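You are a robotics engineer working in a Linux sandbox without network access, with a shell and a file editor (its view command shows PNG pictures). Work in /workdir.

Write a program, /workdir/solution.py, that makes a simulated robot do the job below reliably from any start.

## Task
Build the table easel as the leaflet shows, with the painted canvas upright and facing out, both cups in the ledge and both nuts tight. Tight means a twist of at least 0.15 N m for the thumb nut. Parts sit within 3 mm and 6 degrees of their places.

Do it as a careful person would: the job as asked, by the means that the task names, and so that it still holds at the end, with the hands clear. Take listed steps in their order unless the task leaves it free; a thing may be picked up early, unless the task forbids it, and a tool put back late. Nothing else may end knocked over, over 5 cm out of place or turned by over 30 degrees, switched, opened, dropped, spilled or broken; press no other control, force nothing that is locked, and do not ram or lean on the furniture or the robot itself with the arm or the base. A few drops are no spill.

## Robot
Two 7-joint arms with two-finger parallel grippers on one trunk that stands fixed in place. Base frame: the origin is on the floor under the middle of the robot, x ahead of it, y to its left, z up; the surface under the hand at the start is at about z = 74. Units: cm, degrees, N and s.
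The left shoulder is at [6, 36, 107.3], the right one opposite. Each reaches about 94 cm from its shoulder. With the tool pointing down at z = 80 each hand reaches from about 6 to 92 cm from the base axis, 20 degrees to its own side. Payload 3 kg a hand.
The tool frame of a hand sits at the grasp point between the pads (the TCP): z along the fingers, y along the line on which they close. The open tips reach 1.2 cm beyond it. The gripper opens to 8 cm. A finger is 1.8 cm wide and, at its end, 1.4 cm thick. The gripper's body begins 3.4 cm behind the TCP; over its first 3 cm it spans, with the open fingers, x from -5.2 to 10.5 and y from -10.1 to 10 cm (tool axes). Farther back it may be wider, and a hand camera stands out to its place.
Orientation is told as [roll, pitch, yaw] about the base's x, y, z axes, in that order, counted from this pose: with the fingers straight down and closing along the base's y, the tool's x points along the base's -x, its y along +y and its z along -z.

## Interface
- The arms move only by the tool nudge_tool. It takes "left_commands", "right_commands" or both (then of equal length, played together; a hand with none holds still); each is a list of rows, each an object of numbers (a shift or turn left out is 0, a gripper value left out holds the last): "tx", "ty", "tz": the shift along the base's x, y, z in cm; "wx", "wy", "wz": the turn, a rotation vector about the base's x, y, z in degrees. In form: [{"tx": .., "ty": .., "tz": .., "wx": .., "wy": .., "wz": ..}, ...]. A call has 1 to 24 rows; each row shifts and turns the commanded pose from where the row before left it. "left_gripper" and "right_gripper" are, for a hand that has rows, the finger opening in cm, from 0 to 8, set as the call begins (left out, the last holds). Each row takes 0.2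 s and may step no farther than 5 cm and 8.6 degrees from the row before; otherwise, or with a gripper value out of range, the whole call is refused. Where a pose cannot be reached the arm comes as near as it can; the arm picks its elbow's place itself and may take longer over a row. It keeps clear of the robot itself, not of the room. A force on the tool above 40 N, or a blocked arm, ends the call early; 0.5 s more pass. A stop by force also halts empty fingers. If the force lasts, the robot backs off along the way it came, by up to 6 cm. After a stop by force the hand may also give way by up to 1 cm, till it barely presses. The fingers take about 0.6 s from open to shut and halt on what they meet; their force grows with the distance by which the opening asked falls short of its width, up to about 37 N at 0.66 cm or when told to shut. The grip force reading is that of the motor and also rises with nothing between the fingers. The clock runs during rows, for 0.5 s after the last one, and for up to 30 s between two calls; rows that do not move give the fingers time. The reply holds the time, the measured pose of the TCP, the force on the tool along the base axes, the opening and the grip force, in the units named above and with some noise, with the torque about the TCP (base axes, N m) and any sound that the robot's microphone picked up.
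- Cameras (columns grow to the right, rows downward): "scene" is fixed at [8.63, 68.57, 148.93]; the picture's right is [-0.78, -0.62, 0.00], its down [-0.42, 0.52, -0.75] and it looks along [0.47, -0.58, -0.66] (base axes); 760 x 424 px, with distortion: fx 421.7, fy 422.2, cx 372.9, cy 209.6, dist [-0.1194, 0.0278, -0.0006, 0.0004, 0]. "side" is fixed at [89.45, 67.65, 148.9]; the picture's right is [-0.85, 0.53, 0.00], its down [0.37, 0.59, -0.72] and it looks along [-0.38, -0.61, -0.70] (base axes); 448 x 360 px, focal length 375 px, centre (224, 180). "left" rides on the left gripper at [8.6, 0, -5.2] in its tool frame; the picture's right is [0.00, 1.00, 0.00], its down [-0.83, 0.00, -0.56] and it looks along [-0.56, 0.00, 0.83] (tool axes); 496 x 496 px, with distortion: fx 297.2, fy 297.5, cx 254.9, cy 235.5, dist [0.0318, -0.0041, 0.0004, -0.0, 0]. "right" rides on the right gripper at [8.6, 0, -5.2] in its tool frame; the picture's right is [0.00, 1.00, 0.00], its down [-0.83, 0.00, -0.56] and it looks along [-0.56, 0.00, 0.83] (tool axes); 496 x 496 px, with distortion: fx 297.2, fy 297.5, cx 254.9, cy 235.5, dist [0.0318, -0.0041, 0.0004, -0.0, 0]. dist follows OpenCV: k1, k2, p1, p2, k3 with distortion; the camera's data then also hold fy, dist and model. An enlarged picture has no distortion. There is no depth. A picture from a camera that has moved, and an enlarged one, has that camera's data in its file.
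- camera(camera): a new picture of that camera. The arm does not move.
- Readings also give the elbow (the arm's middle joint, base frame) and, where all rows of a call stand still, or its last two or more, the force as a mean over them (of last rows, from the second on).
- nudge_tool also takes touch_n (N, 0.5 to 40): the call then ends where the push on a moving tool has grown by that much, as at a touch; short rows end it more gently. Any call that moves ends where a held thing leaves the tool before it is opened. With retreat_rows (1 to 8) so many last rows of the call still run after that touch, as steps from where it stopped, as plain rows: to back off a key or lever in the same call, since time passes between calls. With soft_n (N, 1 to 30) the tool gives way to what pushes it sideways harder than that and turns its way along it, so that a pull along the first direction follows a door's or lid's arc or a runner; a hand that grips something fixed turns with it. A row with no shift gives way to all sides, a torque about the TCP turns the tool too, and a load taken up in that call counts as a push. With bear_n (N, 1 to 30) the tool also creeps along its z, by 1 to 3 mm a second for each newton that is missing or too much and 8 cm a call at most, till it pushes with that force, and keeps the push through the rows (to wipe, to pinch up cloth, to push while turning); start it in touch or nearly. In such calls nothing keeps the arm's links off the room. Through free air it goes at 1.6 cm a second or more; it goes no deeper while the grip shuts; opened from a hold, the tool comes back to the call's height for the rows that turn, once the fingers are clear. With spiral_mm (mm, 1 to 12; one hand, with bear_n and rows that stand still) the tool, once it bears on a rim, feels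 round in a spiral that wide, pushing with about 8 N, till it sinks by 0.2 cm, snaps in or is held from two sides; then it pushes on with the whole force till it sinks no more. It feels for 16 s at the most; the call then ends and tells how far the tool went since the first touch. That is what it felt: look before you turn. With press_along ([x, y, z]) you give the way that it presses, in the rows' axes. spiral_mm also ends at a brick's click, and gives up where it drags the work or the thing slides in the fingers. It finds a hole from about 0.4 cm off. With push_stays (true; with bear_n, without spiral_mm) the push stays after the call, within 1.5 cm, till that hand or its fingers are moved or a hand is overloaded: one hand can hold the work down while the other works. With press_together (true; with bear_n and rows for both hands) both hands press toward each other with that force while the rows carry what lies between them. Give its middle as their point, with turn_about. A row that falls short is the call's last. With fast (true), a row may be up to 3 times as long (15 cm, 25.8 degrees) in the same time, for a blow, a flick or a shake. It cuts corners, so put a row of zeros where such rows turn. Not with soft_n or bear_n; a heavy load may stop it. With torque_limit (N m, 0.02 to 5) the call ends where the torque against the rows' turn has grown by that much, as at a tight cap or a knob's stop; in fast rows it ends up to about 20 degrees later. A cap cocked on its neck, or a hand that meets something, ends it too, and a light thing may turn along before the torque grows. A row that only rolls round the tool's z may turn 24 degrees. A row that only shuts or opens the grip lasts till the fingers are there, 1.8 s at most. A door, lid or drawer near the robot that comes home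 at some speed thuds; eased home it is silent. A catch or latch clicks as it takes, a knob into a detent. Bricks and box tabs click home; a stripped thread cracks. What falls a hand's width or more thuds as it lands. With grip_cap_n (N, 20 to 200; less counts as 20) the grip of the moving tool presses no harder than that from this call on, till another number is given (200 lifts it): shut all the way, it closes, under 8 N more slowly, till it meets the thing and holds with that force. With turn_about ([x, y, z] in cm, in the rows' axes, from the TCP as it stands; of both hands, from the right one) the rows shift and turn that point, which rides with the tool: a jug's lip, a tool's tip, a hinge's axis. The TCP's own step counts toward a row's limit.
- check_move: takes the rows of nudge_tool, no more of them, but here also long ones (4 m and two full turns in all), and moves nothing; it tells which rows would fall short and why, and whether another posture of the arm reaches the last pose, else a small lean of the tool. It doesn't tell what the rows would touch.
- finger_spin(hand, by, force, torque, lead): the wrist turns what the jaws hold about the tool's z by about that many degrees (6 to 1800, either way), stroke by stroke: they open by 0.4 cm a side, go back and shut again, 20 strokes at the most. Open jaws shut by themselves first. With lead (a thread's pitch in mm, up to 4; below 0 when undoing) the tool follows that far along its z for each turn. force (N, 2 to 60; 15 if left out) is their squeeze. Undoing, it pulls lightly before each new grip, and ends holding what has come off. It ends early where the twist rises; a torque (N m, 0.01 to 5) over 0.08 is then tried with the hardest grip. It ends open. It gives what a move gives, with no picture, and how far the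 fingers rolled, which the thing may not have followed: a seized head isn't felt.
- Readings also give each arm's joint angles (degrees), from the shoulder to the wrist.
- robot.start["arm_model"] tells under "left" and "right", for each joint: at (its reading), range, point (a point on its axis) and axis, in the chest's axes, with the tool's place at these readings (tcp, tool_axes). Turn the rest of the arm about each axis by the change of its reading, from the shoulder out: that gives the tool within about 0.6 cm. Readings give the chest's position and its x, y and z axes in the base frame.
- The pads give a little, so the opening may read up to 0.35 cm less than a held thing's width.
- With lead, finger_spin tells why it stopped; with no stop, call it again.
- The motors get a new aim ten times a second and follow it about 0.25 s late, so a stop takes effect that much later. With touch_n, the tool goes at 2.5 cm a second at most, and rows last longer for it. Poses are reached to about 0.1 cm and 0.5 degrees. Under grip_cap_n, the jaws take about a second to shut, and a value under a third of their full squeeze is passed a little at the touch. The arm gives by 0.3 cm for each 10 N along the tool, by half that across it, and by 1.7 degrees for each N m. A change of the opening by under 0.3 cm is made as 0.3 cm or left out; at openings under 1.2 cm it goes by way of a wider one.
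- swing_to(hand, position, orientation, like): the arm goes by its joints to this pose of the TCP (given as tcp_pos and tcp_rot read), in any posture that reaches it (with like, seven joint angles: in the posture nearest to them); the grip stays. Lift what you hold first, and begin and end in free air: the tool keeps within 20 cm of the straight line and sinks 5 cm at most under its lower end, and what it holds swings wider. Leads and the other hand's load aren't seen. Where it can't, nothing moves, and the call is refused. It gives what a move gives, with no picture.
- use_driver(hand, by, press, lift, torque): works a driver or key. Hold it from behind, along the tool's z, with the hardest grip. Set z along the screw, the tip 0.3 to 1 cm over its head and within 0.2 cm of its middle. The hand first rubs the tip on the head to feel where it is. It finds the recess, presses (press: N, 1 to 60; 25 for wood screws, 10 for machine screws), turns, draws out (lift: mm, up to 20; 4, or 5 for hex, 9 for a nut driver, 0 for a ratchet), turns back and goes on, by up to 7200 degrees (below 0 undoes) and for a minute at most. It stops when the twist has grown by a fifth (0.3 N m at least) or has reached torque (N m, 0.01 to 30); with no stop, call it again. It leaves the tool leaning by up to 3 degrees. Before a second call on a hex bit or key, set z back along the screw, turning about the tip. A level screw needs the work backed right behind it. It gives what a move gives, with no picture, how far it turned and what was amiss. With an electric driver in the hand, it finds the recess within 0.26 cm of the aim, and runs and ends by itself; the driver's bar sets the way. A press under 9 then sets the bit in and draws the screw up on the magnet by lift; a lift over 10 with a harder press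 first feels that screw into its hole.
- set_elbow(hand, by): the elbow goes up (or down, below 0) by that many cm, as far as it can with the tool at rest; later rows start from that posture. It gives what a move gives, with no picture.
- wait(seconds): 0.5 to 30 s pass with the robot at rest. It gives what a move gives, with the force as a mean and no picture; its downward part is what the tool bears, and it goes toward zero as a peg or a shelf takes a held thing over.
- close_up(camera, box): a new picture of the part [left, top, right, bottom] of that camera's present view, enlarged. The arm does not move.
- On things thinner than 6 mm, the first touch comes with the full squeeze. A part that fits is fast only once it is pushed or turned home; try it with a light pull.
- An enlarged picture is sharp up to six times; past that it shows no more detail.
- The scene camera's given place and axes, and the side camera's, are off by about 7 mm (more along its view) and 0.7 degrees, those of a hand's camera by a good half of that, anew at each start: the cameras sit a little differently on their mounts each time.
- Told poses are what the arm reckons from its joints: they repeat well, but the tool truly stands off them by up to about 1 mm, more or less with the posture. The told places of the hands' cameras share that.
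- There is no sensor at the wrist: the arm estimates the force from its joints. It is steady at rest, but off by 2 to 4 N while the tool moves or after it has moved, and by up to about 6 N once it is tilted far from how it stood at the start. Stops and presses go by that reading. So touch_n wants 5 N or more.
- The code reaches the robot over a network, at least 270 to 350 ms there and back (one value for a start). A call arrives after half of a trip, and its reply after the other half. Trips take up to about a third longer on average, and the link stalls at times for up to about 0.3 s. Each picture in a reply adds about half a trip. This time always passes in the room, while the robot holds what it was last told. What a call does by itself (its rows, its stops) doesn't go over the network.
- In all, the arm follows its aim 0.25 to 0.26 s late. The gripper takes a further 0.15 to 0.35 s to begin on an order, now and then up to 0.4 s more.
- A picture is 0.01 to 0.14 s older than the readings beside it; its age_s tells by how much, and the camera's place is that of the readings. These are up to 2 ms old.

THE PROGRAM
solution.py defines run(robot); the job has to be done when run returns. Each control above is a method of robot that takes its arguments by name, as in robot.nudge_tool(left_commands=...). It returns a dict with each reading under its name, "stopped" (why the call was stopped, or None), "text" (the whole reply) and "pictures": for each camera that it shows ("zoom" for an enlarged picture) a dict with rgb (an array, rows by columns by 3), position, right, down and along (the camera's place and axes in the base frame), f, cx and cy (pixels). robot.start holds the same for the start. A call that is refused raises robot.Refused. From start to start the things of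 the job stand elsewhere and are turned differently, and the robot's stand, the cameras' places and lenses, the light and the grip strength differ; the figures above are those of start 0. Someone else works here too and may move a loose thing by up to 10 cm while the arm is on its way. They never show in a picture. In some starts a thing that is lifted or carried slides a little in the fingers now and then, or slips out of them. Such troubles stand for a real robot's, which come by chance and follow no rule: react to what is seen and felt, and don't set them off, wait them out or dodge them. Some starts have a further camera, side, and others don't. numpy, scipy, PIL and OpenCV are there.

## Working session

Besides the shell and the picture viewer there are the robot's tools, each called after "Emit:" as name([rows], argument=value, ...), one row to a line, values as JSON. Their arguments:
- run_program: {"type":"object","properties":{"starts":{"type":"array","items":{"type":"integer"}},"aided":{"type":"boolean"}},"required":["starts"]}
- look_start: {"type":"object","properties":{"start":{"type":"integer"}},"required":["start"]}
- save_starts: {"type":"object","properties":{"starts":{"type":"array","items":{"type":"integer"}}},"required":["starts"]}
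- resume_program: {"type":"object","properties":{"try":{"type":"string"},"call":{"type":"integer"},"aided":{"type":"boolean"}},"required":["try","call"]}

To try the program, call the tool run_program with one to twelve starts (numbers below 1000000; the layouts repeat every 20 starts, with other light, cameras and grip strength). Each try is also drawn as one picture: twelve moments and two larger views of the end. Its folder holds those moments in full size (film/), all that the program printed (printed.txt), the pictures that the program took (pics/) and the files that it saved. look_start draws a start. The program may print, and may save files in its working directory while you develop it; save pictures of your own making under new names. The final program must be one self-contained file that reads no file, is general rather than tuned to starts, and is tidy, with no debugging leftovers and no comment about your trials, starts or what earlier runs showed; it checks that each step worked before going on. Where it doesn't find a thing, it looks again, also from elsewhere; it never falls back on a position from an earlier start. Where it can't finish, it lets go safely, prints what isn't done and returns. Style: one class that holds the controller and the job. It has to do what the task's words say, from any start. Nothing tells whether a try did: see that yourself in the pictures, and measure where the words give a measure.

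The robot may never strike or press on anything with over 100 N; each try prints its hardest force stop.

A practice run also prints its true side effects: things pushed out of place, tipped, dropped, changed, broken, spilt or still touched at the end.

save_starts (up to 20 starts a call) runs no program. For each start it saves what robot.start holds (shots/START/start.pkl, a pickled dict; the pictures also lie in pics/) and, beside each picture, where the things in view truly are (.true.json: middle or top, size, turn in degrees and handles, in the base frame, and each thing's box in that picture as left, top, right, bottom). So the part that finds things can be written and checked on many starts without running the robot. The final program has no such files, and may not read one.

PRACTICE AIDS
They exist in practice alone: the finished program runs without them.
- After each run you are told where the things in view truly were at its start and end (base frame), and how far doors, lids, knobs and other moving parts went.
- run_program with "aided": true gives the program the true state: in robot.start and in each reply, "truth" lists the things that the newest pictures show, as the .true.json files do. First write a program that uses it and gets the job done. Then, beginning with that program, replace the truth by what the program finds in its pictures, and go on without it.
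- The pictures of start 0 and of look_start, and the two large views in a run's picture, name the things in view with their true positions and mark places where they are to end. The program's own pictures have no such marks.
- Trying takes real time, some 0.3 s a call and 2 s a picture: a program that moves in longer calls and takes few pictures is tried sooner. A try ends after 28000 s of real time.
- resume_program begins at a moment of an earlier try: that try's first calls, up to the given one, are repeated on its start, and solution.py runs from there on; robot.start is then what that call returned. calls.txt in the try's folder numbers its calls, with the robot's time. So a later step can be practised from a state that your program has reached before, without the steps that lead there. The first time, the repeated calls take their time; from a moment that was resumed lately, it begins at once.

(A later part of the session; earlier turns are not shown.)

```bash
cd /workdir && cat src/d_find.py src/e_plan.py
```

```text
    # ------------------------------------------------------------ finding the parts

    def survey(self, shift=(0, 0, 0)):
        """Pictures of the whole table from above."""
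        views = []
        for hand in HANDS:
            if not self.held(hand):
                self.park(OTHER[hand])
                for spot in SURVEY_SPOTS[hand]:
                    camera = pose(turn=18 * Y) @ TOOL_DOWN @ self.mount[hand]
                    tool = placed_at(camera, np.add(spot, shift)) @ inverse(self.mount[hand])
                    while self.strain(hand, [tool]) > 0.3 and tool[0, 3] > 50:
                        tool = shifted(tool, -2 * X)
                    self.travel(hand, tool, grip=8)
                    views.append(self.snap(hand))
        return views

    def plans(self, views, layer, height, masked=True):
        """Each view's layer laid on the table's grid at a height; NaN where it is hidden."""
        result = []
        for view in views:
            to_camera = inverse(self.camera(view))
            covered = np.zeros(view.warm.shape, np.uint8)
            for body in self.blockers(view) if masked else view.hands:
                local = apply(to_camera, body.corners)
                if local[:, 2].min() > 1:
                    outline = cv2.convexHull(self.project(view.lens, local).astype(np.int32))
                    cv2.fillConvexPoly(covered, outline, 1)
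            image = np.where(cv2.dilate(covered, np.ones((7, 7))), np.nan, layer(view))
            pixels = self.project(view.lens, apply(to_camera, CELLS + height * Z)).astype(np.float32)
            result.append(cv2.remap(image.astype(np.float32), pixels, None, cv2.INTER_LINEAR,
                                    borderValue=np.nan))
        return np.array(result)

    @staticmethod
    def merged(plans, unseen=0.2):
        count = np.isfinite(plans).sum(0)
        return np.where(count, np.nansum(plans, 0) / np.maximum(count, 1), unseen).astype(np.float32)

    @staticmethod
    def stencil(solids, frame, border):
        """Weights that add up a plan inside these solids' outline and subtract it just outside."""
        outlines = [apply(frame, body.corners)[:, 1::-1] / CELL for body in solids]
        half = int(max(np.abs(outline).max() for outline in outlines) + border / CELL + 3)
        inside = np.zeros((2 * half + 1,) * 2, np.uint8)
        for outline in outlines:
            fine = np.rint((outline + half) * 16).astype(np.int32)
            cv2.fillConvexPoly(inside, cv2.convexHull(fine), 1, shift=4)
        distance = cv2.distanceTransform(1 - inside, cv2.DIST_L2, 3) * CELL
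        ring = (distance > 0.2) & (distance < border)
        return (inside / inside.sum() - ring / ring.sum()).astype(np.float32)

    @staticmethod
    def peaks(score, count, gap):
        """The places and values of a plan's highest hills."""
        tops = np.argwhere((score == cv2.dilate(score, np.ones((int(gap / CELL) | 1,) * 2)))
                           & (score > score.max() / 10))
        tops = tops[np.argsort(-score[tuple(tops.T)])[:count]]
        return [(CELLS[i, j], score[i, j]) for i, j in tops]

    @staticmethod
    def resting(model, up, yaw, spot=(0, 0, 0)):
        """The part's pose with this axis up, its middle over the spot and its foot at it."""
        frame = pose(turn=yaw * Z) @ pose(turn=180 * X if up[2] < -0.9 else swing(up, Z))
        middle, foot = apply(frame, model.middle), apply(frame, model.corners)[:, 2].min()
        return shifted(frame, np.subtract(spot, [*middle[:2], foot]))

    def matches(self, model, up, plan, allowed, border=1.0, yaws=None, count=4):
        """The best places for the part's outline in a plan, each with its score."""
        if yaws is None:
            yaws = np.linspace(0, 360, 2 * int(12 + 2 * model.size), endpoint=False)
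        found = []
        for yaw in yaws:
            kernel = self.stencil(model.solids, self.resting(model, up, yaw), border)
            score = cv2.filter2D(plan, -1, kernel, borderType=cv2.BORDER_REPLICATE) * allowed
            found += [(value, yaw, spot) for spot, value in self.peaks(score, count, 3)]
        chosen = []
        for value, yaw, spot in sorted(found, key=lambda match: -match[0]):
            if len(chosen) < count and value > 0.3 and not any(
                    length(spot - s) < 2 and abs((yaw - y + 180) % 360 - 180) < 25 + 400 * (
                        len(model.turns) > 4) for _, y, s in chosen):
                chosen.append((value, yaw, spot))
        return chosen

    def nearest_views(self, views, point, count=3):
        def offside(view):
            pixel = self.project(view.lens, apply(inverse(self.camera(view)), point))
            return length(pixel - np.array(view.warm.shape[::-1]) * [0.5, 0.4])
        return sorted(views, key=offside)[:count]

    def fit_guess(self, kind, place, views):
        """Fits a part from a guessed place; it lies level unless it crosses the board's edge."""
        trial = new_thing(kind, place)
        levels = {self.surface_under(point) for point in apply(place, trial.shape.corners)}
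        slack = [0.4, 0.4, 0.04, 0.1, 0.1, 3] if len(levels) == 1 else [0.4, 0.4, 0.3, 4, 4, 3]
        return self.fit(trial, self.nearest_views(views, apply(place, trial.shape.middle)), slack)

    def find_furniture(self, views):
        """Finds the table's green top, the parts board on it and the leaflet behind that."""
        green = self.merged(self.plans(views, lambda view: view.green, TABLE_TOP), 0)
        patches = ndimage.label(ndimage.binary_opening(green > 0.6, iterations=3))[0]
        large = (np.bincount(patches.ravel()) * CELL ** 2 > 100)[patches] & (patches > 0)
        if not large.any():
            raise RuntimeError("the table is not in view")
        found = self.matches(SHAPES["board"], Z, 1 - green, self.hull_of(large), 3, range(-120, -59))
        if not found:
            raise RuntimeError("the parts board is not in view")
        _, yaw, spot = found[0]
        self.board = self.add_thing("board", pose(spot + TABLE_TOP * Z, yaw * Z))
        self.locate(self.board, self.nearest_views(views, self.board.place[:3, 3], 6),
                    [0.7, 0.7, 0.02, 0.01, 0.01, 0.7], needed=0)
        self.table = self.hull_of(large | self.near_board(5))
        white = self.merged(self.plans(views, self.whiteness, TABLE_TOP), 0)
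        foot = Record(solids=[prism(rectangle(0, 0, 42, 6), 0, 1)], middle=np.zeros(3), turns=[0],
                      corners=np.zeros((1, 3)))
        found = self.matches(foot, Z, 1 - green + white, self.table, 3, range(-120, -59, 2))
        for _, yaw, spot in found:
            if apply(inverse(self.board.place), spot)[1] > 18:
                self.add_thing("leaflet", pose(spot + TABLE_TOP * Z, yaw * Z) @ pose(-3 * Y))
                break

    @staticmethod
    def hull_of(cells):
        outline = cv2.convexHull(np.argwhere(cells)[:, ::-1].astype(np.int32))
        return cv2.fillConvexPoly(np.zeros(GRID_SIZE, np.uint8), outline, 1)

    @staticmethod
    def whiteness(view):
        return ((view.brightness > 160) | (view.warmth > 0.08)) & ~view.warm & ~view.green

    def find_cloths(self, views):
        """Adds the bulky things that lie on the table beside the board."""
        green = self.merged(self.plans(views, lambda view: view.green, TABLE_TOP), 1)
        covered = np.uint8((green < 0.3) & ~self.near_board(1)) * self.table
        disc = cv2.getStructuringElement(cv2.MORPH_ELLIPSE, (int(8 / CELL),) * 2)
        patches, count = ndimage.label(cv2.morphologyEx(covered, cv2.MORPH_OPEN, disc))
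        for number in range(1, count + 1):
            outline = cv2.boxPoints(cv2.minAreaRect(np.float32(CELLS[patches == number, :2])))
            self.add_thing("cloth", pose(TABLE_TOP * Z), shape([prism(outline, 0, 4.5, (0, 1))]))

    def near_board(self, margin):
        """The cells of the table's grid that lie within a margin round the board."""
        local = np.abs(apply(inverse(self.board.place), CELLS))
        return (local[..., 0] < 41 + margin) & (local[..., 1] < 15 + margin)

    def missing(self, kind):
        return SHAPES[kind].count - sum(thing.kind == kind for thing in self.things)

    def spot_parts(self, kind, views):
        """Adds the parts of this kind that the survey shows and that aren't known yet."""
        model, guesses, count = SHAPES[kind], [], 3 + 2 * self.missing(kind)
        allowed, yaws = cv2.dilate(self.table, np.ones((9, 9))), [0] if kind == "nut" else None
        for up in model.rests:
            top = TABLE_TOP + BOARD_THICKNESS + np.ptp(model.corners @ up)
            if kind == "canvas":
                plan = self.merged(self.plans(views, self.whiteness, top)) ** 2
                allowed, yaws = self.near_board(10), range(0, 180, 3)
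            else:
                plan = self.merged(self.plans(views, lambda view: view.warm, top - 0.3))
            for value, yaw, spot in self.matches(model, up, plan, allowed, yaws=yaws, count=count):
                guesses.append((value, self.resting(model, up, yaw,
                                                    spot + self.surface_under(spot) * Z)))
        fits = []
        for value, place in sorted(guesses, key=lambda guess: -guess[0])[:count + 2]:
            fit = self.fit_guess(kind, place, views)
            fits.append((value * fit.support * min(1, fit.found / 15), fit))
        for _, fit in sorted(fits, key=lambda rated: -rated[0]):
            if self.missing(kind) and fit.support > 0.45 and self.is_vacant(model, fit.place):
                self.add_thing(kind, self.facing_out(fit.place, views) if kind == "canvas"
                               else fit.place)

    def facing_out(self, place, views):
        """The canvas's pose with the more colourful of its faces as the front."""
        def colourfulness(frame):
            points = apply(frame, [(x, -0.8, z) for x in range(-5, 6) for z in range(2, 13)])
            for view in sorted(views, key=lambda view: (inverse(frame) @ view.told)[1, 3]):
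                eye = self.camera(view)[:3, 3]
                pixels = self.project(view.lens, apply(inverse(self.camera(view)), points))
                seen = ((pixels > 0) & (pixels < view.warm.shape[::-1])).all(1)
                seen &= ~self.hidden(points, eye, self.blockers(view), 0.3)
                if seen.mean() > 0.6 and unit(eye - points[0]) @ frame[:3, 1] < -0.2:
                    columns, rows = pixels[seen].astype(int).T
                    return view.greenness[rows, columns].std()
            return 0.05

        return max((place, place @ HALF_TURN), key=colourfulness)

    def is_vacant(self, model, place):
        """Whether the part could be at this place without lying inside another one."""
        core = apply(place, (model.corners + 2 * model.middle) / 3)
        return self.clearance(core, self.obstacles([self.board]), 0) > -0.1

    def glints(self, views):
        """Places where something small and grey, such as a steel cup, stands out on the table."""
        def corners(view):
            strength = cv2.cornerMinEigenVal(view.brightness / np.median(view.brightness), 5)
            return np.sqrt(strength.clip(0)) * (1 - cv2.dilate(np.uint8(view.warm), np.ones((9, 9))))

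        plans = self.plans(views, corners, TABLE_TOP + 2.7)
        seen = np.isfinite(plans)
        blurred = np.array([cv2.GaussianBlur(plan, (0, 0), 1 / CELL) for plan in np.nan_to_num(plans)])
        score = np.exp(self.merged(np.where(seen, np.log(blurred + 1e-3), np.nan), -7))
        score -= cv2.medianBlur(cv2.resize(score, None, fx=0.2, fy=0.2), 5).repeat(5, 0).repeat(5, 1) * 2
        spots = self.peaks(score * cv2.dilate(self.table, np.ones((13, 13))), 8, 5)
        return [spot + self.surface_under(spot) * Z for spot, _ in spots]

    def spot_cups(self, views):
        """Takes a close look at each glint, till both cups are known."""
        for spot in self.glints(views):
            room = self.clearance(np.array([spot + 1.6 * Z]), self.obstacles([self.board]), 0)
            if self.missing("cup") and room > 0.5:
                self.examine_glint(spot)

    def best_cup(self, spot, view):
        """The fit of a cup that stands, lies or leans on the board's edge near this spot."""
        levels = list({self.surface_under(spot + (x, y, 0)) for x, y in circle(0, 0, 3, 8)})
        guesses, lean = [(Z, 0)] * 10 + [(X, yaw) for yaw in range(0, 180, 8)], 0.5
        if len(levels) > 1:
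            guesses, lean = guesses + [(unit(3 * Z + X), yaw) for yaw in range(0, 360, 15)], 10
        foot = np.array([*spot[:2], np.mean(levels)])
        places = [self.resting(SHAPES["cup"], up, yaw, foot + pose(turn=137 * k * Z)[:3, 0])
                  for k, (up, yaw) in enumerate(guesses)]
        for slack, keep in ((0.9, 5), (0.4, 2), (0.2, 1)):
            fits = [self.fit(new_thing("cup", place), [view],
                             [slack, slack, 0.1 + lean / 30, lean, lean, 8]) for place in places]
            fits.sort(key=lambda fit: -fit.support * min(1, fit.found / 30))
            places = [fit.place for fit in fits[:keep]]
        return fits[0]

    def examine_glint(self, spot):
        """Adds a cup if there is one at this spot; a slanting look tells which end is open."""
        hand, model = self.nearest_hand(spot), SHAPES["cup"]
        around = apply(pose(spot), prism(rectangle(0, 0, 5, 5), 0, 3.6).corners)
        self.park(OTHER[hand])
        views = [self.look_at(hand, around, 22)]
        fit = self.best_cup(spot, views[0])
        if fit.support < 0.55:
            return
        axis = fit.place[:3, 2] * np.sign(fit.place[0, 2])
        yaw = np.degrees(np.arctan2(axis[1], axis[0])) * (abs(axis[2]) < 0.7)
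        for turn in (0, 180, 60):
            views.append(self.look_at(hand, around, 22, yaw + turn, -15))
            fit = self.fit(new_thing("cup", fit.place), views, [0.3, 0.3, 0.4, 3, 3, 3])
            sight = unit(self.camera(views[-1])[:3, 3] - apply(fit.place, model.middle))
            place = fit.place if sight @ fit.place[:3, 2] > 0 else fit.place @ CUP_FLIP
            if fit.support < 0.5 or not self.is_vacant(model, place):
                return
            if sight @ place[:3, 2] > 0.35:
                place = place if self.is_mouth(place, views[-1]) else place @ CUP_FLIP
                self.add_thing("cup", frame_of(place[:3, 3], place[:3, 2], Z + X / 1000))
                return

    def is_mouth(self, place, view):
        """Whether the cup's upper end is dark and uneven; its bottom is an even mirror."""
        disc = [(x, y, 3.4) for radius in (0.4, 0.8, 1.15) for x, y in circle(0, 0, radius)]
        pixels = self.project(view.lens, apply(inverse(self.camera(view)) @ place, disc))
        values = ndimage.map_coordinates(view.brightness, pixels.T[::-1], order=1) + 5
        return np.log(values).std() * np.median(view.brightness) / values.mean() > 0.24

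    # ------------------------------------------------------------ planning

    def effort(self, hand, tool, opening, bodies, rise=0):
        """The cost of bringing the open hand to this pose, from behind and from above."""
        points = self.hand_points(opening)
        swept = np.concatenate([apply(tool, points - back * Z) for back in (0, 2, 5, BACK_OFF)]
                               + [apply(tool, points) + up * Z for up in np.arange(2, rise + 4, 2)])
        room = self.clearance(swept, [body for body in bodies if body.owner is not self.board], 0)
        ground = self.clearance(swept, [body for body in bodies if body.owner is self.board])
        if room < 0.1 or ground < -0.2:
            return np.inf
        tools = [tool, tool @ pose(-BACK_OFF * Z)] + [shifted(tool, (rise + 4) * Z)] * (rise > 0)
        return 0.4 / room + self.strain(hand, tools, bodies)

    def ways_to_take(self, thing, holds):
        """Each hand and hold that can take the thing, with its cost, cheapest first."""
        bodies, ways = self.obstacles([thing]), []
        for hand, hold in itertools.product(HANDS, holds):
            tool = self.where(thing) @ hold.frame
            for play in (1.6, 0.9) if tool[2, 2] < -0.5 else ():
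                cost = self.effort(hand, tool, hold.width + play, bodies) + (1.6 - play)
                ways.append(Record(thing=thing, hand=hand, cost=cost + hold.dislike,
                                   hold=Record(**{**vars(hold), "play": play})))
                if cost < 1.5:
                    break
        return sorted((way for way in ways if way.cost < np.inf), key=lambda way: way.cost)

    def way_to_seat(self, thing, hand, hold, seat, known):
        """The cost of seating the part with this hold, and the turn of the seat that suits it."""
        bodies, options = self.obstacles([thing]), []
        for turn in thing.shape.turns:
            goal = seat @ pose(turn=turn * Z)
            key = (hand, *np.rint(10.1 * goal @ hold.frame).astype(int).flat)
            if key not in known:
                known[key] = self.effort(hand, self.base.place @ goal @ hold.frame,
                                         hold.width + 1, bodies, thing.shape.lead)
            options.append((known[key], goal))
        return min(options, key=lambda option: option[0])

    def direct_way(self, things, seat, known):
        """The cheapest way for one hand to take one of these parts to the seat, or None."""
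        best = None
        for way in (way for thing in things for way in self.ways_to_take(thing, thing.shape.grasps)):
            limit = best.cost if best else 6
            if way.cost < limit:
                cost, way.seat = self.way_to_seat(way.thing, way.hand, way.hold, seat, known)
                way.cost += cost
                best = way if way.cost < limit else best
        return best

    def handover_way(self, things, seat, known):
        """The cheapest way for one hand to lift a part and the other to seat it, or None."""
        things, options = [thing for thing in things if thing.kind in HANDED_OVER], []
        for way in (way for thing in things for way in self.ways_to_take(thing, thing.shape.lifts)):
            giver = self.bodies(gripper_solids(way.hold.width + 1), way.hold.frame)
            for hold in way.thing.shape.grasps:
                points = apply(hold.frame, self.hand_points(hold.width + hold.play))
                room = self.clearance(points, giver, -np.inf)
                if room > 0.15 and hold.frame[:3, 2] @ way.hold.frame[:3, 2] < 0.7:
                    cost, goal = self.way_to_seat(way.thing, OTHER[way.hand], hold, seat, known)
                    options.append((way.cost + cost + 0.3 / room, way, hold, goal))
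        for cost, way, hold, goal in sorted(options, key=lambda option: option[0])[:6]:
            way.meeting = self.meeting_place(way, hold) if cost < np.inf else None
            if way.meeting is not None:
                way.second_hold, way.seat = hold, goal
                return way
        return None

    def meeting_place(self, way, hold):
        """A pose of the part in the air at which the second hand can take it over, or None."""
        first, second = way.hold.frame[:3, 2], hold.frame[:3, 2]
        across = first - second + 0.05 * (hold.frame[:3, 3] - way.hold.frame[:3, 3])
        to_part = inverse(frame_of(way.thing.shape.middle, -first - second, across))
        upright = frame_of((0, 0, 0), Z, -SIDE[way.hand] * Y)
        bodies, best = self.obstacles([way.thing]), (2.5, None)
        x = np.clip(self.board.place[0, 3], 50, 56)
        options = itertools.product((96, 102, 108), (-4, 6), (0, -30, 30, -60, 60), (0, -25, 25))
        for dislike, (z, y, yaw, lean) in sorted(
                ((o[0] - 96) / 40 + abs(o[2]) / 300 + abs(o[3]) / 200, o) for o in options):
            place = pose((x, y, z), yaw * Z) @ pose(turn=lean * Y) @ upright @ to_part
            room = self.clearance(apply(place, self.part_points[way.thing.kind]), bodies, enough=4)
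            cost = dislike if room >= 4 else np.inf
            for hand, grip in ((way.hand, way.hold), (OTHER[way.hand], hold)):
                if cost < best[0] - 0.3:
                    cost += self.effort(hand, place @ grip.frame, grip.width + 2, bodies)
                else:
                    cost = np.inf
            best = min(best, (cost, place), key=lambda option: option[0])
        return best[1]

    def free_places(self, thing, near, turns=(0,), up=None):
        """Places on the board, clear of the easel and the other things, nearest to a point first."""
        bodies = self.obstacles([thing, self.board]) + self.bodies([WORK_SPACE], self.site())
        now = self.where(thing)
        if up is None:
            up = self.rests_of(thing)[0]
        level = pose(turn=swing(now[:3, :3] @ up, Z)) @ now
        yaw = heading(level @ inverse(self.resting(thing.shape, up, 0)))
        options = []
        for x, y, turn in itertools.product(range(-38, 39, 2), range(-12, 13, 2), turns):
            spot = apply(self.board.place, (x, y, BOARD_THICKNESS))
            place = self.resting(thing.shape, up, yaw + turn, spot)
            on_board = np.abs(apply(inverse(self.board.place) @ place, thing.shape.corners))
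            if (on_board[:, :2] < (40, 14)).all():
                room = self.clearance(apply(place, self.part_points[thing.kind]), bodies, 0, 5)
                if room > 2:
                    options.append((length(spot - near) - 6 * room + abs(turn) / 30, turn, place))
        chosen = []
        for _, turn, place in sorted(options, key=lambda option: option[0]):
            if all(turn != t or length(place[:3, 3] - p[:3, 3]) > 5 for t, p in chosen):
                chosen.append((turn, place))
                yield place

    def rests_of(self, thing):
        """The part's axes that can point up, the one that now does so first."""
        return sorted(thing.shape.rests, key=lambda axis: -self.where(thing)[2, :3] @ axis)

    def ways_to_carry(self, thing, places):
        """For each of these places that one hand can move the thing to, the cheapest way."""
        bodies = self.obstacles([thing])
        takes = self.ways_to_take(thing, thing.shape.lifts + thing.shape.grasps)
        twins = [pose(turn=turn * Z) for turn in thing.shape.turns]
        for place in places if takes else ():
            best, tried = Record(cost=6), 0
            for way in takes:
                twin = min(twins, key=lambda twin: (place @ twin @ way.hold.frame)[2, 2].round(1))
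                tool = place @ twin @ way.hold.frame
                if way.cost + 0.5 < best.cost and tool[2, 2] < -0.5 and tried < 12:
                    cost, tried = self.effort(way.hand, tool, way.hold.width + 1.2, bodies), tried + 1
                    if cost < 2 and way.cost + cost < best.cost:
                        best = Record(**{**vars(way), "cost": way.cost + cost}, place=place, twin=twin)
            if best.cost < 6:
                yield best

    def way_to_carry(self, thing, places):
        return next(self.ways_to_carry(thing, places), None)

    def staging_ways(self, thing, seat, up):
        """Ways to set the part down, with this axis up, between where it lies and its seat."""
        round_foot = abs(up[2]) == 1 and len(thing.shape.turns) > 4
        near = (thing.place[:3, 3] + apply(self.base.place, seat[:3, 3] * [3, 0, 0])) / 2
        places = self.free_places(thing, near, range(-135, 181, 180 if round_foot else 45), up)
        return self.ways_to_carry(thing, list(itertools.islice(places, 60)))

    def staging_way(self, things, seat, known):
        """A way to move one of these parts to where there is a cheap way on to the seat."""
        best = (np.inf, None)
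        for rest, plan in itertools.product(range(len(things[0].shape.rests)),
                                            (self.direct_way, self.handover_way)):
            for thing in things:
                lying = thing.place
                for way in self.staging_ways(thing, seat, self.rests_of(thing)[rest]):
                    thing.place = way.place
                    onward = way.cost + 1 < best[0] and plan([thing], seat, known)
                    thing.place = lying
                    if onward and way.cost + onward.cost < best[0]:
                        best = (way.cost + onward.cost, way)
                    if best[0] < 2.5:
                        break
            if best[1]:
                break
        return best[1]

    def freeing_way(self, things):
        """A way to move one of these parts to an open place that both hands reach."""
        middle = self.base.place[:3, 3] - 30 * Y
        for thing in things:
            places = self.free_places(thing, middle, range(-135, 181, 45))
            way = length(thing.place[:3, 3] - middle) > 8 and self.way_to_carry(
                thing, itertools.islice(places, 60))
            if way and length(way.place[:3, 3] - thing.place[:3, 3]) > 5:
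                return way
        return None

    def clearing_way(self, things):
        """A way to move a part from beside these ones or, if they lie free, from beside the easel."""
        bodies = [body for thing in things for body in self.bodies(thing.shape.solids, thing.place)]
        if any(self.ways_to_take(thing, thing.shape.lifts + thing.shape.grasps) for thing in things):
            bodies = self.bodies([WORK_SPACE], self.base.place)

        def gap(thing, place):
            return self.clearance(apply(place, self.part_points[thing.kind]), bodies, 0, 7)

        others = [other for kind in KINDS[2:] if kind != things[0].kind for other in self.loose(kind)]
        for other in sorted(others, key=lambda other: gap(other, other.place)):
            way = gap(other, other.place) < 5 and self.way_to_carry(other, (
                place for place in self.free_places(other, other.place[:3, 3])
                if gap(other, place) > gap(other, other.place) + 1.9))
            if way:
                return way
        return None
```

```bash
cd /workdir && cat src/f_handle.py src/g_job.py src/h_build.py
```

```text
    # ------------------------------------------------------------ looking closely

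    def viewpoint(self, hand, point, distance, yaw, pitch):
        """The tool's pose that has the point in the clear part of the camera's view."""
        tool = pose(turn=yaw * Z) @ pose(turn=pitch * Y) @ TOOL_DOWN
        return shifted(tool, point - apply(tool @ self.mount[hand], distance * unit([0, -0.14, 1])))

    def look_at(self, hand, points, distance, yaw=0, pitch=18, without=None):
        """A picture of these points from the reachable viewpoint that is nearest the one asked."""
        bodies, middle = self.obstacles([self.held(hand)], [OTHER[hand]]), points.mean(0)
        screens = [body for body in bodies if body.owner is not without
                   and body.corners[:, 2].max() > points[:, 2].max() + 2]
        options = []
        for turn, lower in itertools.product(range(-180, 180, 30), (0, 16, 32, -16)):
            tool = self.viewpoint(hand, middle, distance, yaw + turn, pitch - lower)
            covered = self.hidden(points, (tool @ self.mount[hand])[:3, 3], screens, 0).mean()
            options.append((abs(turn) / 60 + abs(lower) / 20 + 8 * covered, tool))
        for _, tool in sorted(options, key=lambda option: option[0]):
            if (self.clearance(apply(tool, self.hand_points(8)), bodies) > 2
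                    and self.strain(hand, [tool], bodies) < 1.2):
                self.travel(hand, tool, grip=None if self.held(hand) else 8)
                return self.snap(hand, points, 2)
        raise RuntimeError(f"the {hand} hand has no viewpoint")

    def corners_of(self, thing):
        return apply(self.where(thing), thing.shape.corners)

    def nearest_hand(self, point):
        return min(HANDS, key=lambda hand: length((point - self.arms[hand]["point"][0])[:2]))

    def locate(self, thing, views, slack, axes=np.eye(4), needed=0.4):
        """Corrects the thing's place from pictures, the last of which has to show it there."""
        result = self.fit(thing, views, slack, axes, search=False)
        for enough, widening, gain in ((0.93, 1, 1), (0.75, 4, 1.15)):
            if result.supports[-1] < enough:
                wider = self.fit(thing, views, np.multiply(slack, widening), axes)
                result = wider if wider.found > gain * result.found else result
        if result.supports[-1] < needed:
            if thing.carrier is None and thing is not self.base:
                self.forget(thing)
            raise RuntimeError(f"the {thing.kind} is not where it was expected")
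        thing.place = result.place

    def calibrate(self, hand):
        """Measures how the camera sits on the hand, from views of one part from all sides."""
        self.park(OTHER[hand])
        thing = min(self.loose("base") + self.loose("rail"), key=lambda t: (
            length((t.place[:3, 3] - self.arms[hand]["point"][0])[:2]) - 1.5 * t.shape.size))
        views = [self.look_at(hand, self.corners_of(thing), distance, -SIDE[hand] * yaw, pitch)
                 for distance, yaw, pitch in
                 [(30, -60, 10), (38, 0, 30), (26, 0, -5), (30, 90, 18), (28, 170, 10)]]
        for slack in (0.5, 0.2):
            result = self.fit(thing, views, [slack] * 3 + [2] * 3, calibrate=True)
            if min(result.supports) < 0.45:
                raise RuntimeError(f"the views of the {thing.kind} disagree")
            thing.place = result.place
            self.mount_error[hand] = self.mount_error[hand] @ result.remount
        self.calibrated.add(hand)

    # ------------------------------------------------------------ taking and letting go

    def set_grip(self, hand, opening):
        self.follow(hand, [], grip=opening, rest=6)

    def reach_for(self, hand, thing, hold):
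        """Brings the open fingers round a thing, looking at it on the way."""
        views = []
        for back, slack in ((BACK_OFF, 0.5), (3.5, 0.2)):
            goal = self.where(thing) @ hold.frame @ pose(-back * Z)
            if views:
                self.move(hand, goal)
            else:
                self.travel(hand, goal, grip=hold.width + hold.play)
            views.append(self.snap(hand, self.corners_of(thing), 1.5))
            if thing.carrier in HANDS:
                self.locate(thing, views, [slack / 2] * 3 + [1] * 3, thing.place @ hold.frame)
            else:
                self.locate(thing, views, [slack, slack, 0.15, 1, 1, 8 * slack])
        goal = self.where(thing) @ hold.frame
        self.move(hand, goal @ pose(-1.5 * Z), step=1)
        self.follow(hand, [goal], step=0.4, touch_n=8)
        if length(self.tool(hand)[:3, 3] - goal[:3, 3]) > 0.45:
            raise RuntimeError(f"the fingers met something on their way round the {thing.kind}")

    def take(self, hand, thing, hold):
        """Closes a hand on a thing that lies in the room or is in the other hand."""
        self.reach_for(hand, thing, hold)
        self.set_grip(hand, 0)
        if not -0.55 < self.opening(hand) - hold.width < 0.3:
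            self.set_grip(hand, hold.width + hold.play)
            raise RuntimeError(f"the fingers did not close on the {thing.kind}")
        giver = thing.carrier
        self.hand_to(hand, thing)
        self.centre_in_hand(thing, hold)
        if giver:
            self.let_go(giver)
            self.park(giver)
        else:
            self.move(hand, shifted(self.tool(hand), 4 * Z), step=1.5)
        self.check_hold(hand)

    @staticmethod
    def centre_in_hand(thing, hold):
        """The pads set the part square and midway between them."""
        place = pose(turn=swing(thing.place[:3, :3] @ hold.frame[:3, 1], Y)) @ thing.place
        thing.place = shifted(place, -(place @ hold.frame)[1, 3] * Y)
        thing.width = hold.width

    def check_hold(self, hand):
        """Measures how the part sits in the fingers; it may have slid."""
        thing = self.held(hand)
        if self.opening(hand) < thing.width - 0.6:
            raise RuntimeError(f"the {thing.kind} slipped out of the fingers")
        view = self.snap(hand, self.corners_of(thing))
        self.locate(thing, [view], [0.15, 0.06, 0.15, 0.4, 2, 0.4])

    def let_go(self, hand):
        """Opens the fingers a little and draws them back."""
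        self.set_grip(hand, self.opening(hand) + 1.2)
        self.move(hand, self.tool(hand) @ pose(-BACK_OFF * Z), step=2)

    def move(self, hand, goal, step=2.5):
        """A short, straight move through free air."""
        stopped = self.follow(hand, [goal], step=step)
        if stopped:
            raise RuntimeError(f"the {hand} hand was stopped ({stopped})")

    def set_down(self, hand, place):
        """Lowers the held thing on this place till it touches, and leaves it there."""
        thing = self.held(hand)
        self.travel(hand, shifted(place, 1.5 * Z) @ inverse(thing.place))
        self.check_hold(hand)
        goal = place @ inverse(thing.place)
        self.move(hand, shifted(goal, 0.7 * Z))
        self.follow(hand, [shifted(goal, -0.2 * Z)], step=0.15, touch_n=5)
        self.hand_to(None, thing)
        thing.place = placed_at(thing.place, [*thing.place[:2, 3], place[2, 3]])
        self.let_go(hand)

    def lay_down(self, hand):
        """Gets rid of a held part at a free place on the board, in a stable pose if it can."""
        thing = self.held(hand)
        self.move(hand, shifted(self.tool(hand), 2 * Z))
        held_as, bodies = thing.place, self.obstacles([thing])
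        rests = [(held_as @ pose(turn=turn * Z), up)
                 for turn in thing.shape.turns for up in thing.shape.rests]
        rests.sort(key=lambda rest: rest[0][2, :3] @ rest[1])
        for thing.place, up in rests[:2] + [(held_as, self.where(thing)[2, :3])]:
            places = self.free_places(thing, self.where(thing)[:3, 3], (0, 90, -90, 180), up)
            for place in itertools.islice(places, 40):
                if self.effort(hand, place @ inverse(thing.place), thing.width + 1.2, bodies) < 3:
                    return self.set_down(hand, place)
        raise RuntimeError(f"there is no place to put the {thing.kind} down")

    def carry(self, way):
        """Moves a thing to another place on the board."""
        if not way:
            raise RuntimeError("a part can't be moved to where it is needed")
        self.park(OTHER[way.hand])
        self.take(way.hand, way.thing, way.hold)
        way.thing.place = way.thing.place @ inverse(way.twin)
        self.set_down(way.hand, way.place)

    # ------------------------------------------------------------ putting a part in its place

    def hover(self, thing, seat, gap):
        """The tool's pose that has the held part this far over the mouth of its seat."""
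        return shifted(self.base.place @ seat, (thing.shape.lead + gap) * Z) @ inverse(thing.place)

    def guides(self, kind, seat):
        """What a part has to meet, where that isn't the base itself, and at which points."""
        if kind == "nut":
            return [(new_thing("stud", pose((seat[0, 3], 0, 2.6)), "base"), seat[:3, 3])]
        if kind in ("ledge", "rail"):
            return [(thing, apply(thing.place, 20 * Z)) for thing in self.things
                    if thing.kind == "upright"]
        return [(thing, apply(seat, x * X)) for thing in self.things if thing.kind == "ledge"
                for x in {"canvas": (-7, 7), "cup": (0,)}.get(kind, ())]

    def find_seat(self, kind, seat, views, slack):
        """Finds the base in the views, and corrects the seat for the play of the parts on it."""
        guides = self.guides(kind, seat)
        result = self.fit(self.base, views, [slack, slack, 0.1, 0.1, 0.1, 4 * slack])
        if result.support > 0.4 and result.found > 20:
            self.base.place = result.place
        elif not guides:
            raise RuntimeError("the base is not where it was expected")
        found = []
        for guide, point in guides:
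            lean = 0.4 * (guide.kind != "stud")
            result = self.fit(guide, views, [0.12, 0.12, 0.06, lean, lean, 2 * lean])
            if result.support > 0.35 and result.found > 8:
                found.append((point, apply(result.place @ inverse(guide.place), point)))
        if guides and not found:
            raise RuntimeError(f"the {guides[0][0].kind} is not where it was expected")
        if len(found) == 2:
            seat = seat @ pose(turn=Z * swing(*np.diff(found, axis=0)[0]))
        return shifted(seat, np.diff(found, axis=1).mean(0)[0]) if found else seat

    def line_up(self, hand, seat):
        """Brings the held part over its seat, with both in the same pictures; returns the seat."""
        thing, views, found = self.held(hand), [], seat
        for (back, aside), slack in zip((*thing.shape.peeks, (0, 0)), (0.3, 0.1, 0.05)):
            goal = self.hover(thing, pose(-aside * Y) @ found, 0.6) @ pose(-back * Z)
            if views:
                self.move(hand, goal)
            else:
                self.travel(hand, goal)
            views.append(self.snap(hand))
            self.check_hold(hand)
            if thing.kind in ("rail", "nut", "cup") and back:
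                views += [self.snap(hand, apply(self.base.place, [point]), 2.5)
                          for _, point in self.guides(thing.kind, seat)]
            found = self.find_seat(thing.kind, seat, views, slack)
        self.settle(hand, self.hover(thing, found, 0.4))
        return found

    def shortfall(self, hand, seat):
        """How far the held part is above its seat."""
        thing = self.held(hand)
        return (self.where(thing) - self.base.place @ seat)[2, 3]

    def lower(self, hand, seat, beyond, force):
        """Lowers the held part to its seat and this far beyond, or till it meets this force."""
        thing, stopped = self.held(hand), None
        while not stopped and self.shortfall(hand, seat) + beyond > 0.12:
            gap = max(self.shortfall(hand, seat) - 3, -beyond)
            goal = self.hover(thing, seat, gap - thing.shape.lead)
            stopped = self.follow(hand, [goal], step=0.3 if gap > 0 else 0.2, touch_n=force)
            if gap <= 0:
                return
            self.check_hold(hand)

    def push_home(self, hand, seat):
        """Puts the part into its seat. Pressing on the ledge's ends would lever it up again."""
        thing = self.held(hand)
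        for _ in range(3):
            if thing.kind in ("ledge", "cup"):
                self.lower(hand, seat, -0.05, 6)
            else:
                self.lower(hand, seat, 0.2, 8)
                if self.shortfall(hand, seat) > 0.3:
                    self.follow(hand, [], rest=4, bear_n=12, spiral_mm=4, press_along=DOWNWARD)
                self.follow(hand, [], rest=6, bear_n=15, press_along=DOWNWARD)
            self.check_hold(hand)
            if self.shortfall(hand, seat) < 0.3:
                return True
        return False

    def fetch(self, kind, seat):
        """Gets a part of this kind into a hand that can seat it; returns that hand and the seat."""
        things = self.loose(kind)
        if not things:
            raise RuntimeError(f"no {kind} was found")
        for _ in range(4):
            known = {}
            way = self.direct_way(things, seat, known) or self.handover_way(things, seat, known)
            if way:
                break
            self.carry(self.staging_way(things, seat, known) or self.freeing_way(things)
                       or self.clearing_way(things))
        else:
            raise RuntimeError(f"there is no way to take the {kind}")
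        self.park(OTHER[way.hand])
        self.take(way.hand, way.thing, way.hold)
        if not hasattr(way, "meeting"):
            return way.hand, way.seat
        self.travel(way.hand, way.meeting @ inverse(way.thing.place))
        self.check_hold(way.hand)
        self.take(OTHER[way.hand], way.thing, way.second_hold)
        return OTHER[way.hand], way.seat

    def start_nut(self, hand, seat):
        """Slips the nut over the stud's tip, down to where the thread takes it."""
        self.lower(hand, seat, -0.65, 6)
        if self.shortfall(hand, seat) > 0.9:
            self.follow(hand, [], rest=4, bear_n=8, spiral_mm=3, press_along=DOWNWARD)
        self.follow(hand, [], rest=4, bear_n=6, press_along=DOWNWARD)
        self.check_hold(hand)
        return self.shortfall(hand, seat) < 0.9

    def spin(self, hand, degrees):
        """Turns the nut between the jaws; returns whether the twist reached the torque."""
        stopped = self.act("finger_spin", hand=hand, by=degrees, lead=1, force=20, torque=NUT_TORQUE)
        return "torque" in (stopped or "")

    def tighten(self, nut):
        """Runs a started nut down till the twist has twice reached the torque."""
        ways = self.ways_to_take(nut, nut.shape.grasps)
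        if not ways:
            raise RuntimeError("no hand can reach the nut")
        hand, hold, stops = ways[0].hand, ways[0].hold, 0
        self.park(OTHER[hand])
        self.reach_for(hand, nut, hold)
        for _ in range(10):
            stops += self.spin(hand, 900)
            view = self.snap(hand, self.corners_of(nut))
            self.locate(nut, [view], [0.15, 0.15, 0.2, 0.5, 0.5, 0.01])
            if stops == 2:
                return self.let_go(hand)
            point = apply(self.where(nut), hold.frame[:3, 3])
            self.settle(hand, frame_of(point, -Z, self.tool(hand)[:3, 0]))
        raise RuntimeError("the nut does not come tight")

    def mount_part(self, kind, seat):
        """Fetches a part, puts it in its seat and lets it go; returns the part."""
        hand, goal = self.fetch(kind, seat)
        thing = self.held(hand)
        for _ in range(3):
            found = self.line_up(hand, goal)
            if (self.start_nut if kind == "nut" else self.push_home)(hand, found):
                break
            self.move(hand, self.hover(thing, found, 2), step=1)
        else:
            raise RuntimeError(f"the {thing.kind} did not go in")
        self.hand_to("base", thing)
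        thing.place, thing.seat = thing.place @ inverse(goal) @ seat, seat
        if kind == "nut":
            self.spin(hand, 360)
        self.let_go(hand)
        return thing

    def inspect(self, thing):
        """Checks that a part sits in its seat; one that doesn't counts as loose again."""
        hand = min(HANDS, key=lambda hand: length((self.tool(hand) - self.where(thing))[:3, 3]))
        views = [self.snap(hand)]
        for yaw in (0, 60, -60, None):
            result = self.fit(self.base, views, [0.1, 0.1, 0.05, 0.1, 0.1, 0.5], search=False)
            if result.support > 0.5 and result.found > 40:
                self.base.place = result.place
            thing.place = thing.seat
            self.locate(thing, views, [0.15, 0.15, 0.15, 1, 1, 1], needed=0)
            result = self.fit(thing, views, [0.05, 0.05, 0.05, 0.5, 0.5, 0.5], search=False)
            shift, turn = difference(thing.seat, thing.place)
            if result.support > 0.45 and result.found > 10 and length(shift) < 0.45 and length(turn) < 6:
                thing.place = thing.seat
                return
            if yaw is not None:
                self.park(OTHER[hand])
                views.append(self.look_at(hand, self.corners_of(thing), 28, yaw, 0, thing))
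        self.hand_to(None, thing)
        thing.seat = None
        raise RuntimeError(f"the {thing.kind} is not in its seat")

    # ------------------------------------------------------------ the job

    def take_stock(self, views, kinds):
        """Brings the list of loose things up to date from a survey."""
        afresh = not self.board
        if afresh:
            self.find_furniture(views)
        for thing in [thing for kind in kinds for thing in self.loose(kind)]:
            nearest = self.nearest_views(views, apply(thing.place, thing.shape.middle))
            fit = self.fit(thing, nearest, [0.1, 0.1, 0.05, 0.5, 0.5, 1], search=False)
            if fit.support < (0.25 if thing.kind == "cup" else 0.55) and fit.expected > 8:
                self.forget(thing)
        for kind in kinds:
            if self.missing(kind) and kind != "cup":
                self.spot_parts(kind, views)
        if self.missing("base") and not afresh:
            self.things.append(self.base)
        self.base = next(iter(self.loose("base")), None)
        if afresh:
            self.find_cloths(views)
        for kind in ("canvas", "base"):
            if self.missing(kind):
                raise RuntimeError(f"the {kind} was not found")
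        if self.loose("canvas") and not self.loose("holder"):
            self.add_thing("holder", self.loose("canvas")[0].place)
        if "cup" in kinds:
            self.spot_cups(views)

    def look_round(self, shift):
        """Surveys the table; the first time, the cameras are measured as well."""
        views = self.survey(shift)
        if len(self.calibrated) < 2:
            self.take_stock(views, ("canvas", "base", "rail"))
            for hand in HANDS:
                if hand not in self.calibrated:
                    self.calibrate(hand)
            self.things, self.board = [], None
        self.take_stock(views, KINDS)

    def find_parts(self):
        """Looks for the parts from up to three sides; any still hidden may show later."""
        for shift in SURVEY_SHIFTS[:3]:
            if any(self.missing(kind) for kind in KINDS):
                self.look_round(shift)

    def site(self):
        """The base's place for the build: on the board, between the parts, facing the robot."""
        board = self.board.place
        back = np.clip(52 - board[0, 3], -4.5, 4.5)
        return board @ pose((-3, back, BOARD_THICKNESS))

    def clear(self, space, frame, kinds):
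        """Moves the loose parts of these kinds that lie in a space to free places."""
        zone = self.bodies([space], frame)
        for thing in [thing for kind in kinds for thing in self.loose(kind)]:
            if self.clearance(apply(thing.place, self.part_points[thing.kind]), zone, 0) < 1:
                way = self.way_to_carry(thing, self.free_places(thing, thing.place[:3, 3]))
                if way:
                    self.carry(way)

    def position_base(self):
        """Clears the site and puts the base on it."""
        self.clear(WORK_SPACE, self.site(), ("cup", "nut"))
        self.clear(FOOTPRINT, self.site(), KINDS[2:])
        shift, turn = difference(self.base.place, self.site())
        if length(shift) > 1.5 or length(turn) > 4 or abs(shift[2]) > 0.2:
            self.carry(self.way_to_carry(self.base, [self.site()]))
        hand = self.nearest_hand(self.base.place[:3, 3])
        self.park(OTHER[hand])
        view = self.look_at(hand, self.corners_of(self.base), 32)
        self.locate(self.base, [view], [0.3, 0.3, 0.05, 0.1, 0.1, 2])

    def seated(self, seat):
        return next((thing for thing in self.things if thing.seat is seat), None)

    def do_step(self, kind, seat):
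        self.clear(FOOTPRINT, self.base.place, [other for other in KINDS[2:] if other != kind])
        thing = self.seated(seat) or self.mount_part(kind, seat)
        if kind == "nut":
            self.tighten(thing)
        self.inspect(thing)

    def free_hands(self):
        """Puts down whatever the hands hold, and takes them out of the way."""
        for hand in sorted(HANDS, key=lambda hand: bool(self.held(hand))):
            thing = self.held(hand)
            if thing and self.opening(hand) < thing.width - 0.6:
                self.forget(thing)
            if self.held(hand):
                self.lay_down(hand)
            elif self.clearance(apply(self.tool(hand), self.hand_points(self.opening(hand))),
                                self.obstacles(hands=[OTHER[hand]])) < 1.5:
                self.let_go(hand)
            self.park(hand)

    def persist(self, step, *arguments):
        """Does a step; after trouble, looks over the table and tries again. Tells if it worked."""
        for shift in [None, *SURVEY_SHIFTS[::-1]]:
            try:
                if shift:
                    self.free_hands()
                    self.look_round(shift)
                step(*arguments)
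                return True
            except (RuntimeError, ValueError) as trouble:
                print(f"Trouble: {trouble}.")
        return False

    def build(self):
        """Does the leaflet's steps in their order, and ends with the hands empty and clear."""
        jobs = [("find the parts", self.find_parts), ("put the base in place", self.position_base)]
        jobs += [(f"fit the {kind}", self.do_step, kind, seat) for kind, seat in STEPS]
        while jobs and self.persist(*jobs[0][1:]):
            jobs.pop(0)
        if not self.persist(self.free_hands):
            jobs.append(("take the hands clear",))
        print("Not done: " + ", ".join(job[0] for job in jobs) if jobs else "The easel is built.")


def run(robot):
    EaselBuilder(robot).build()
```

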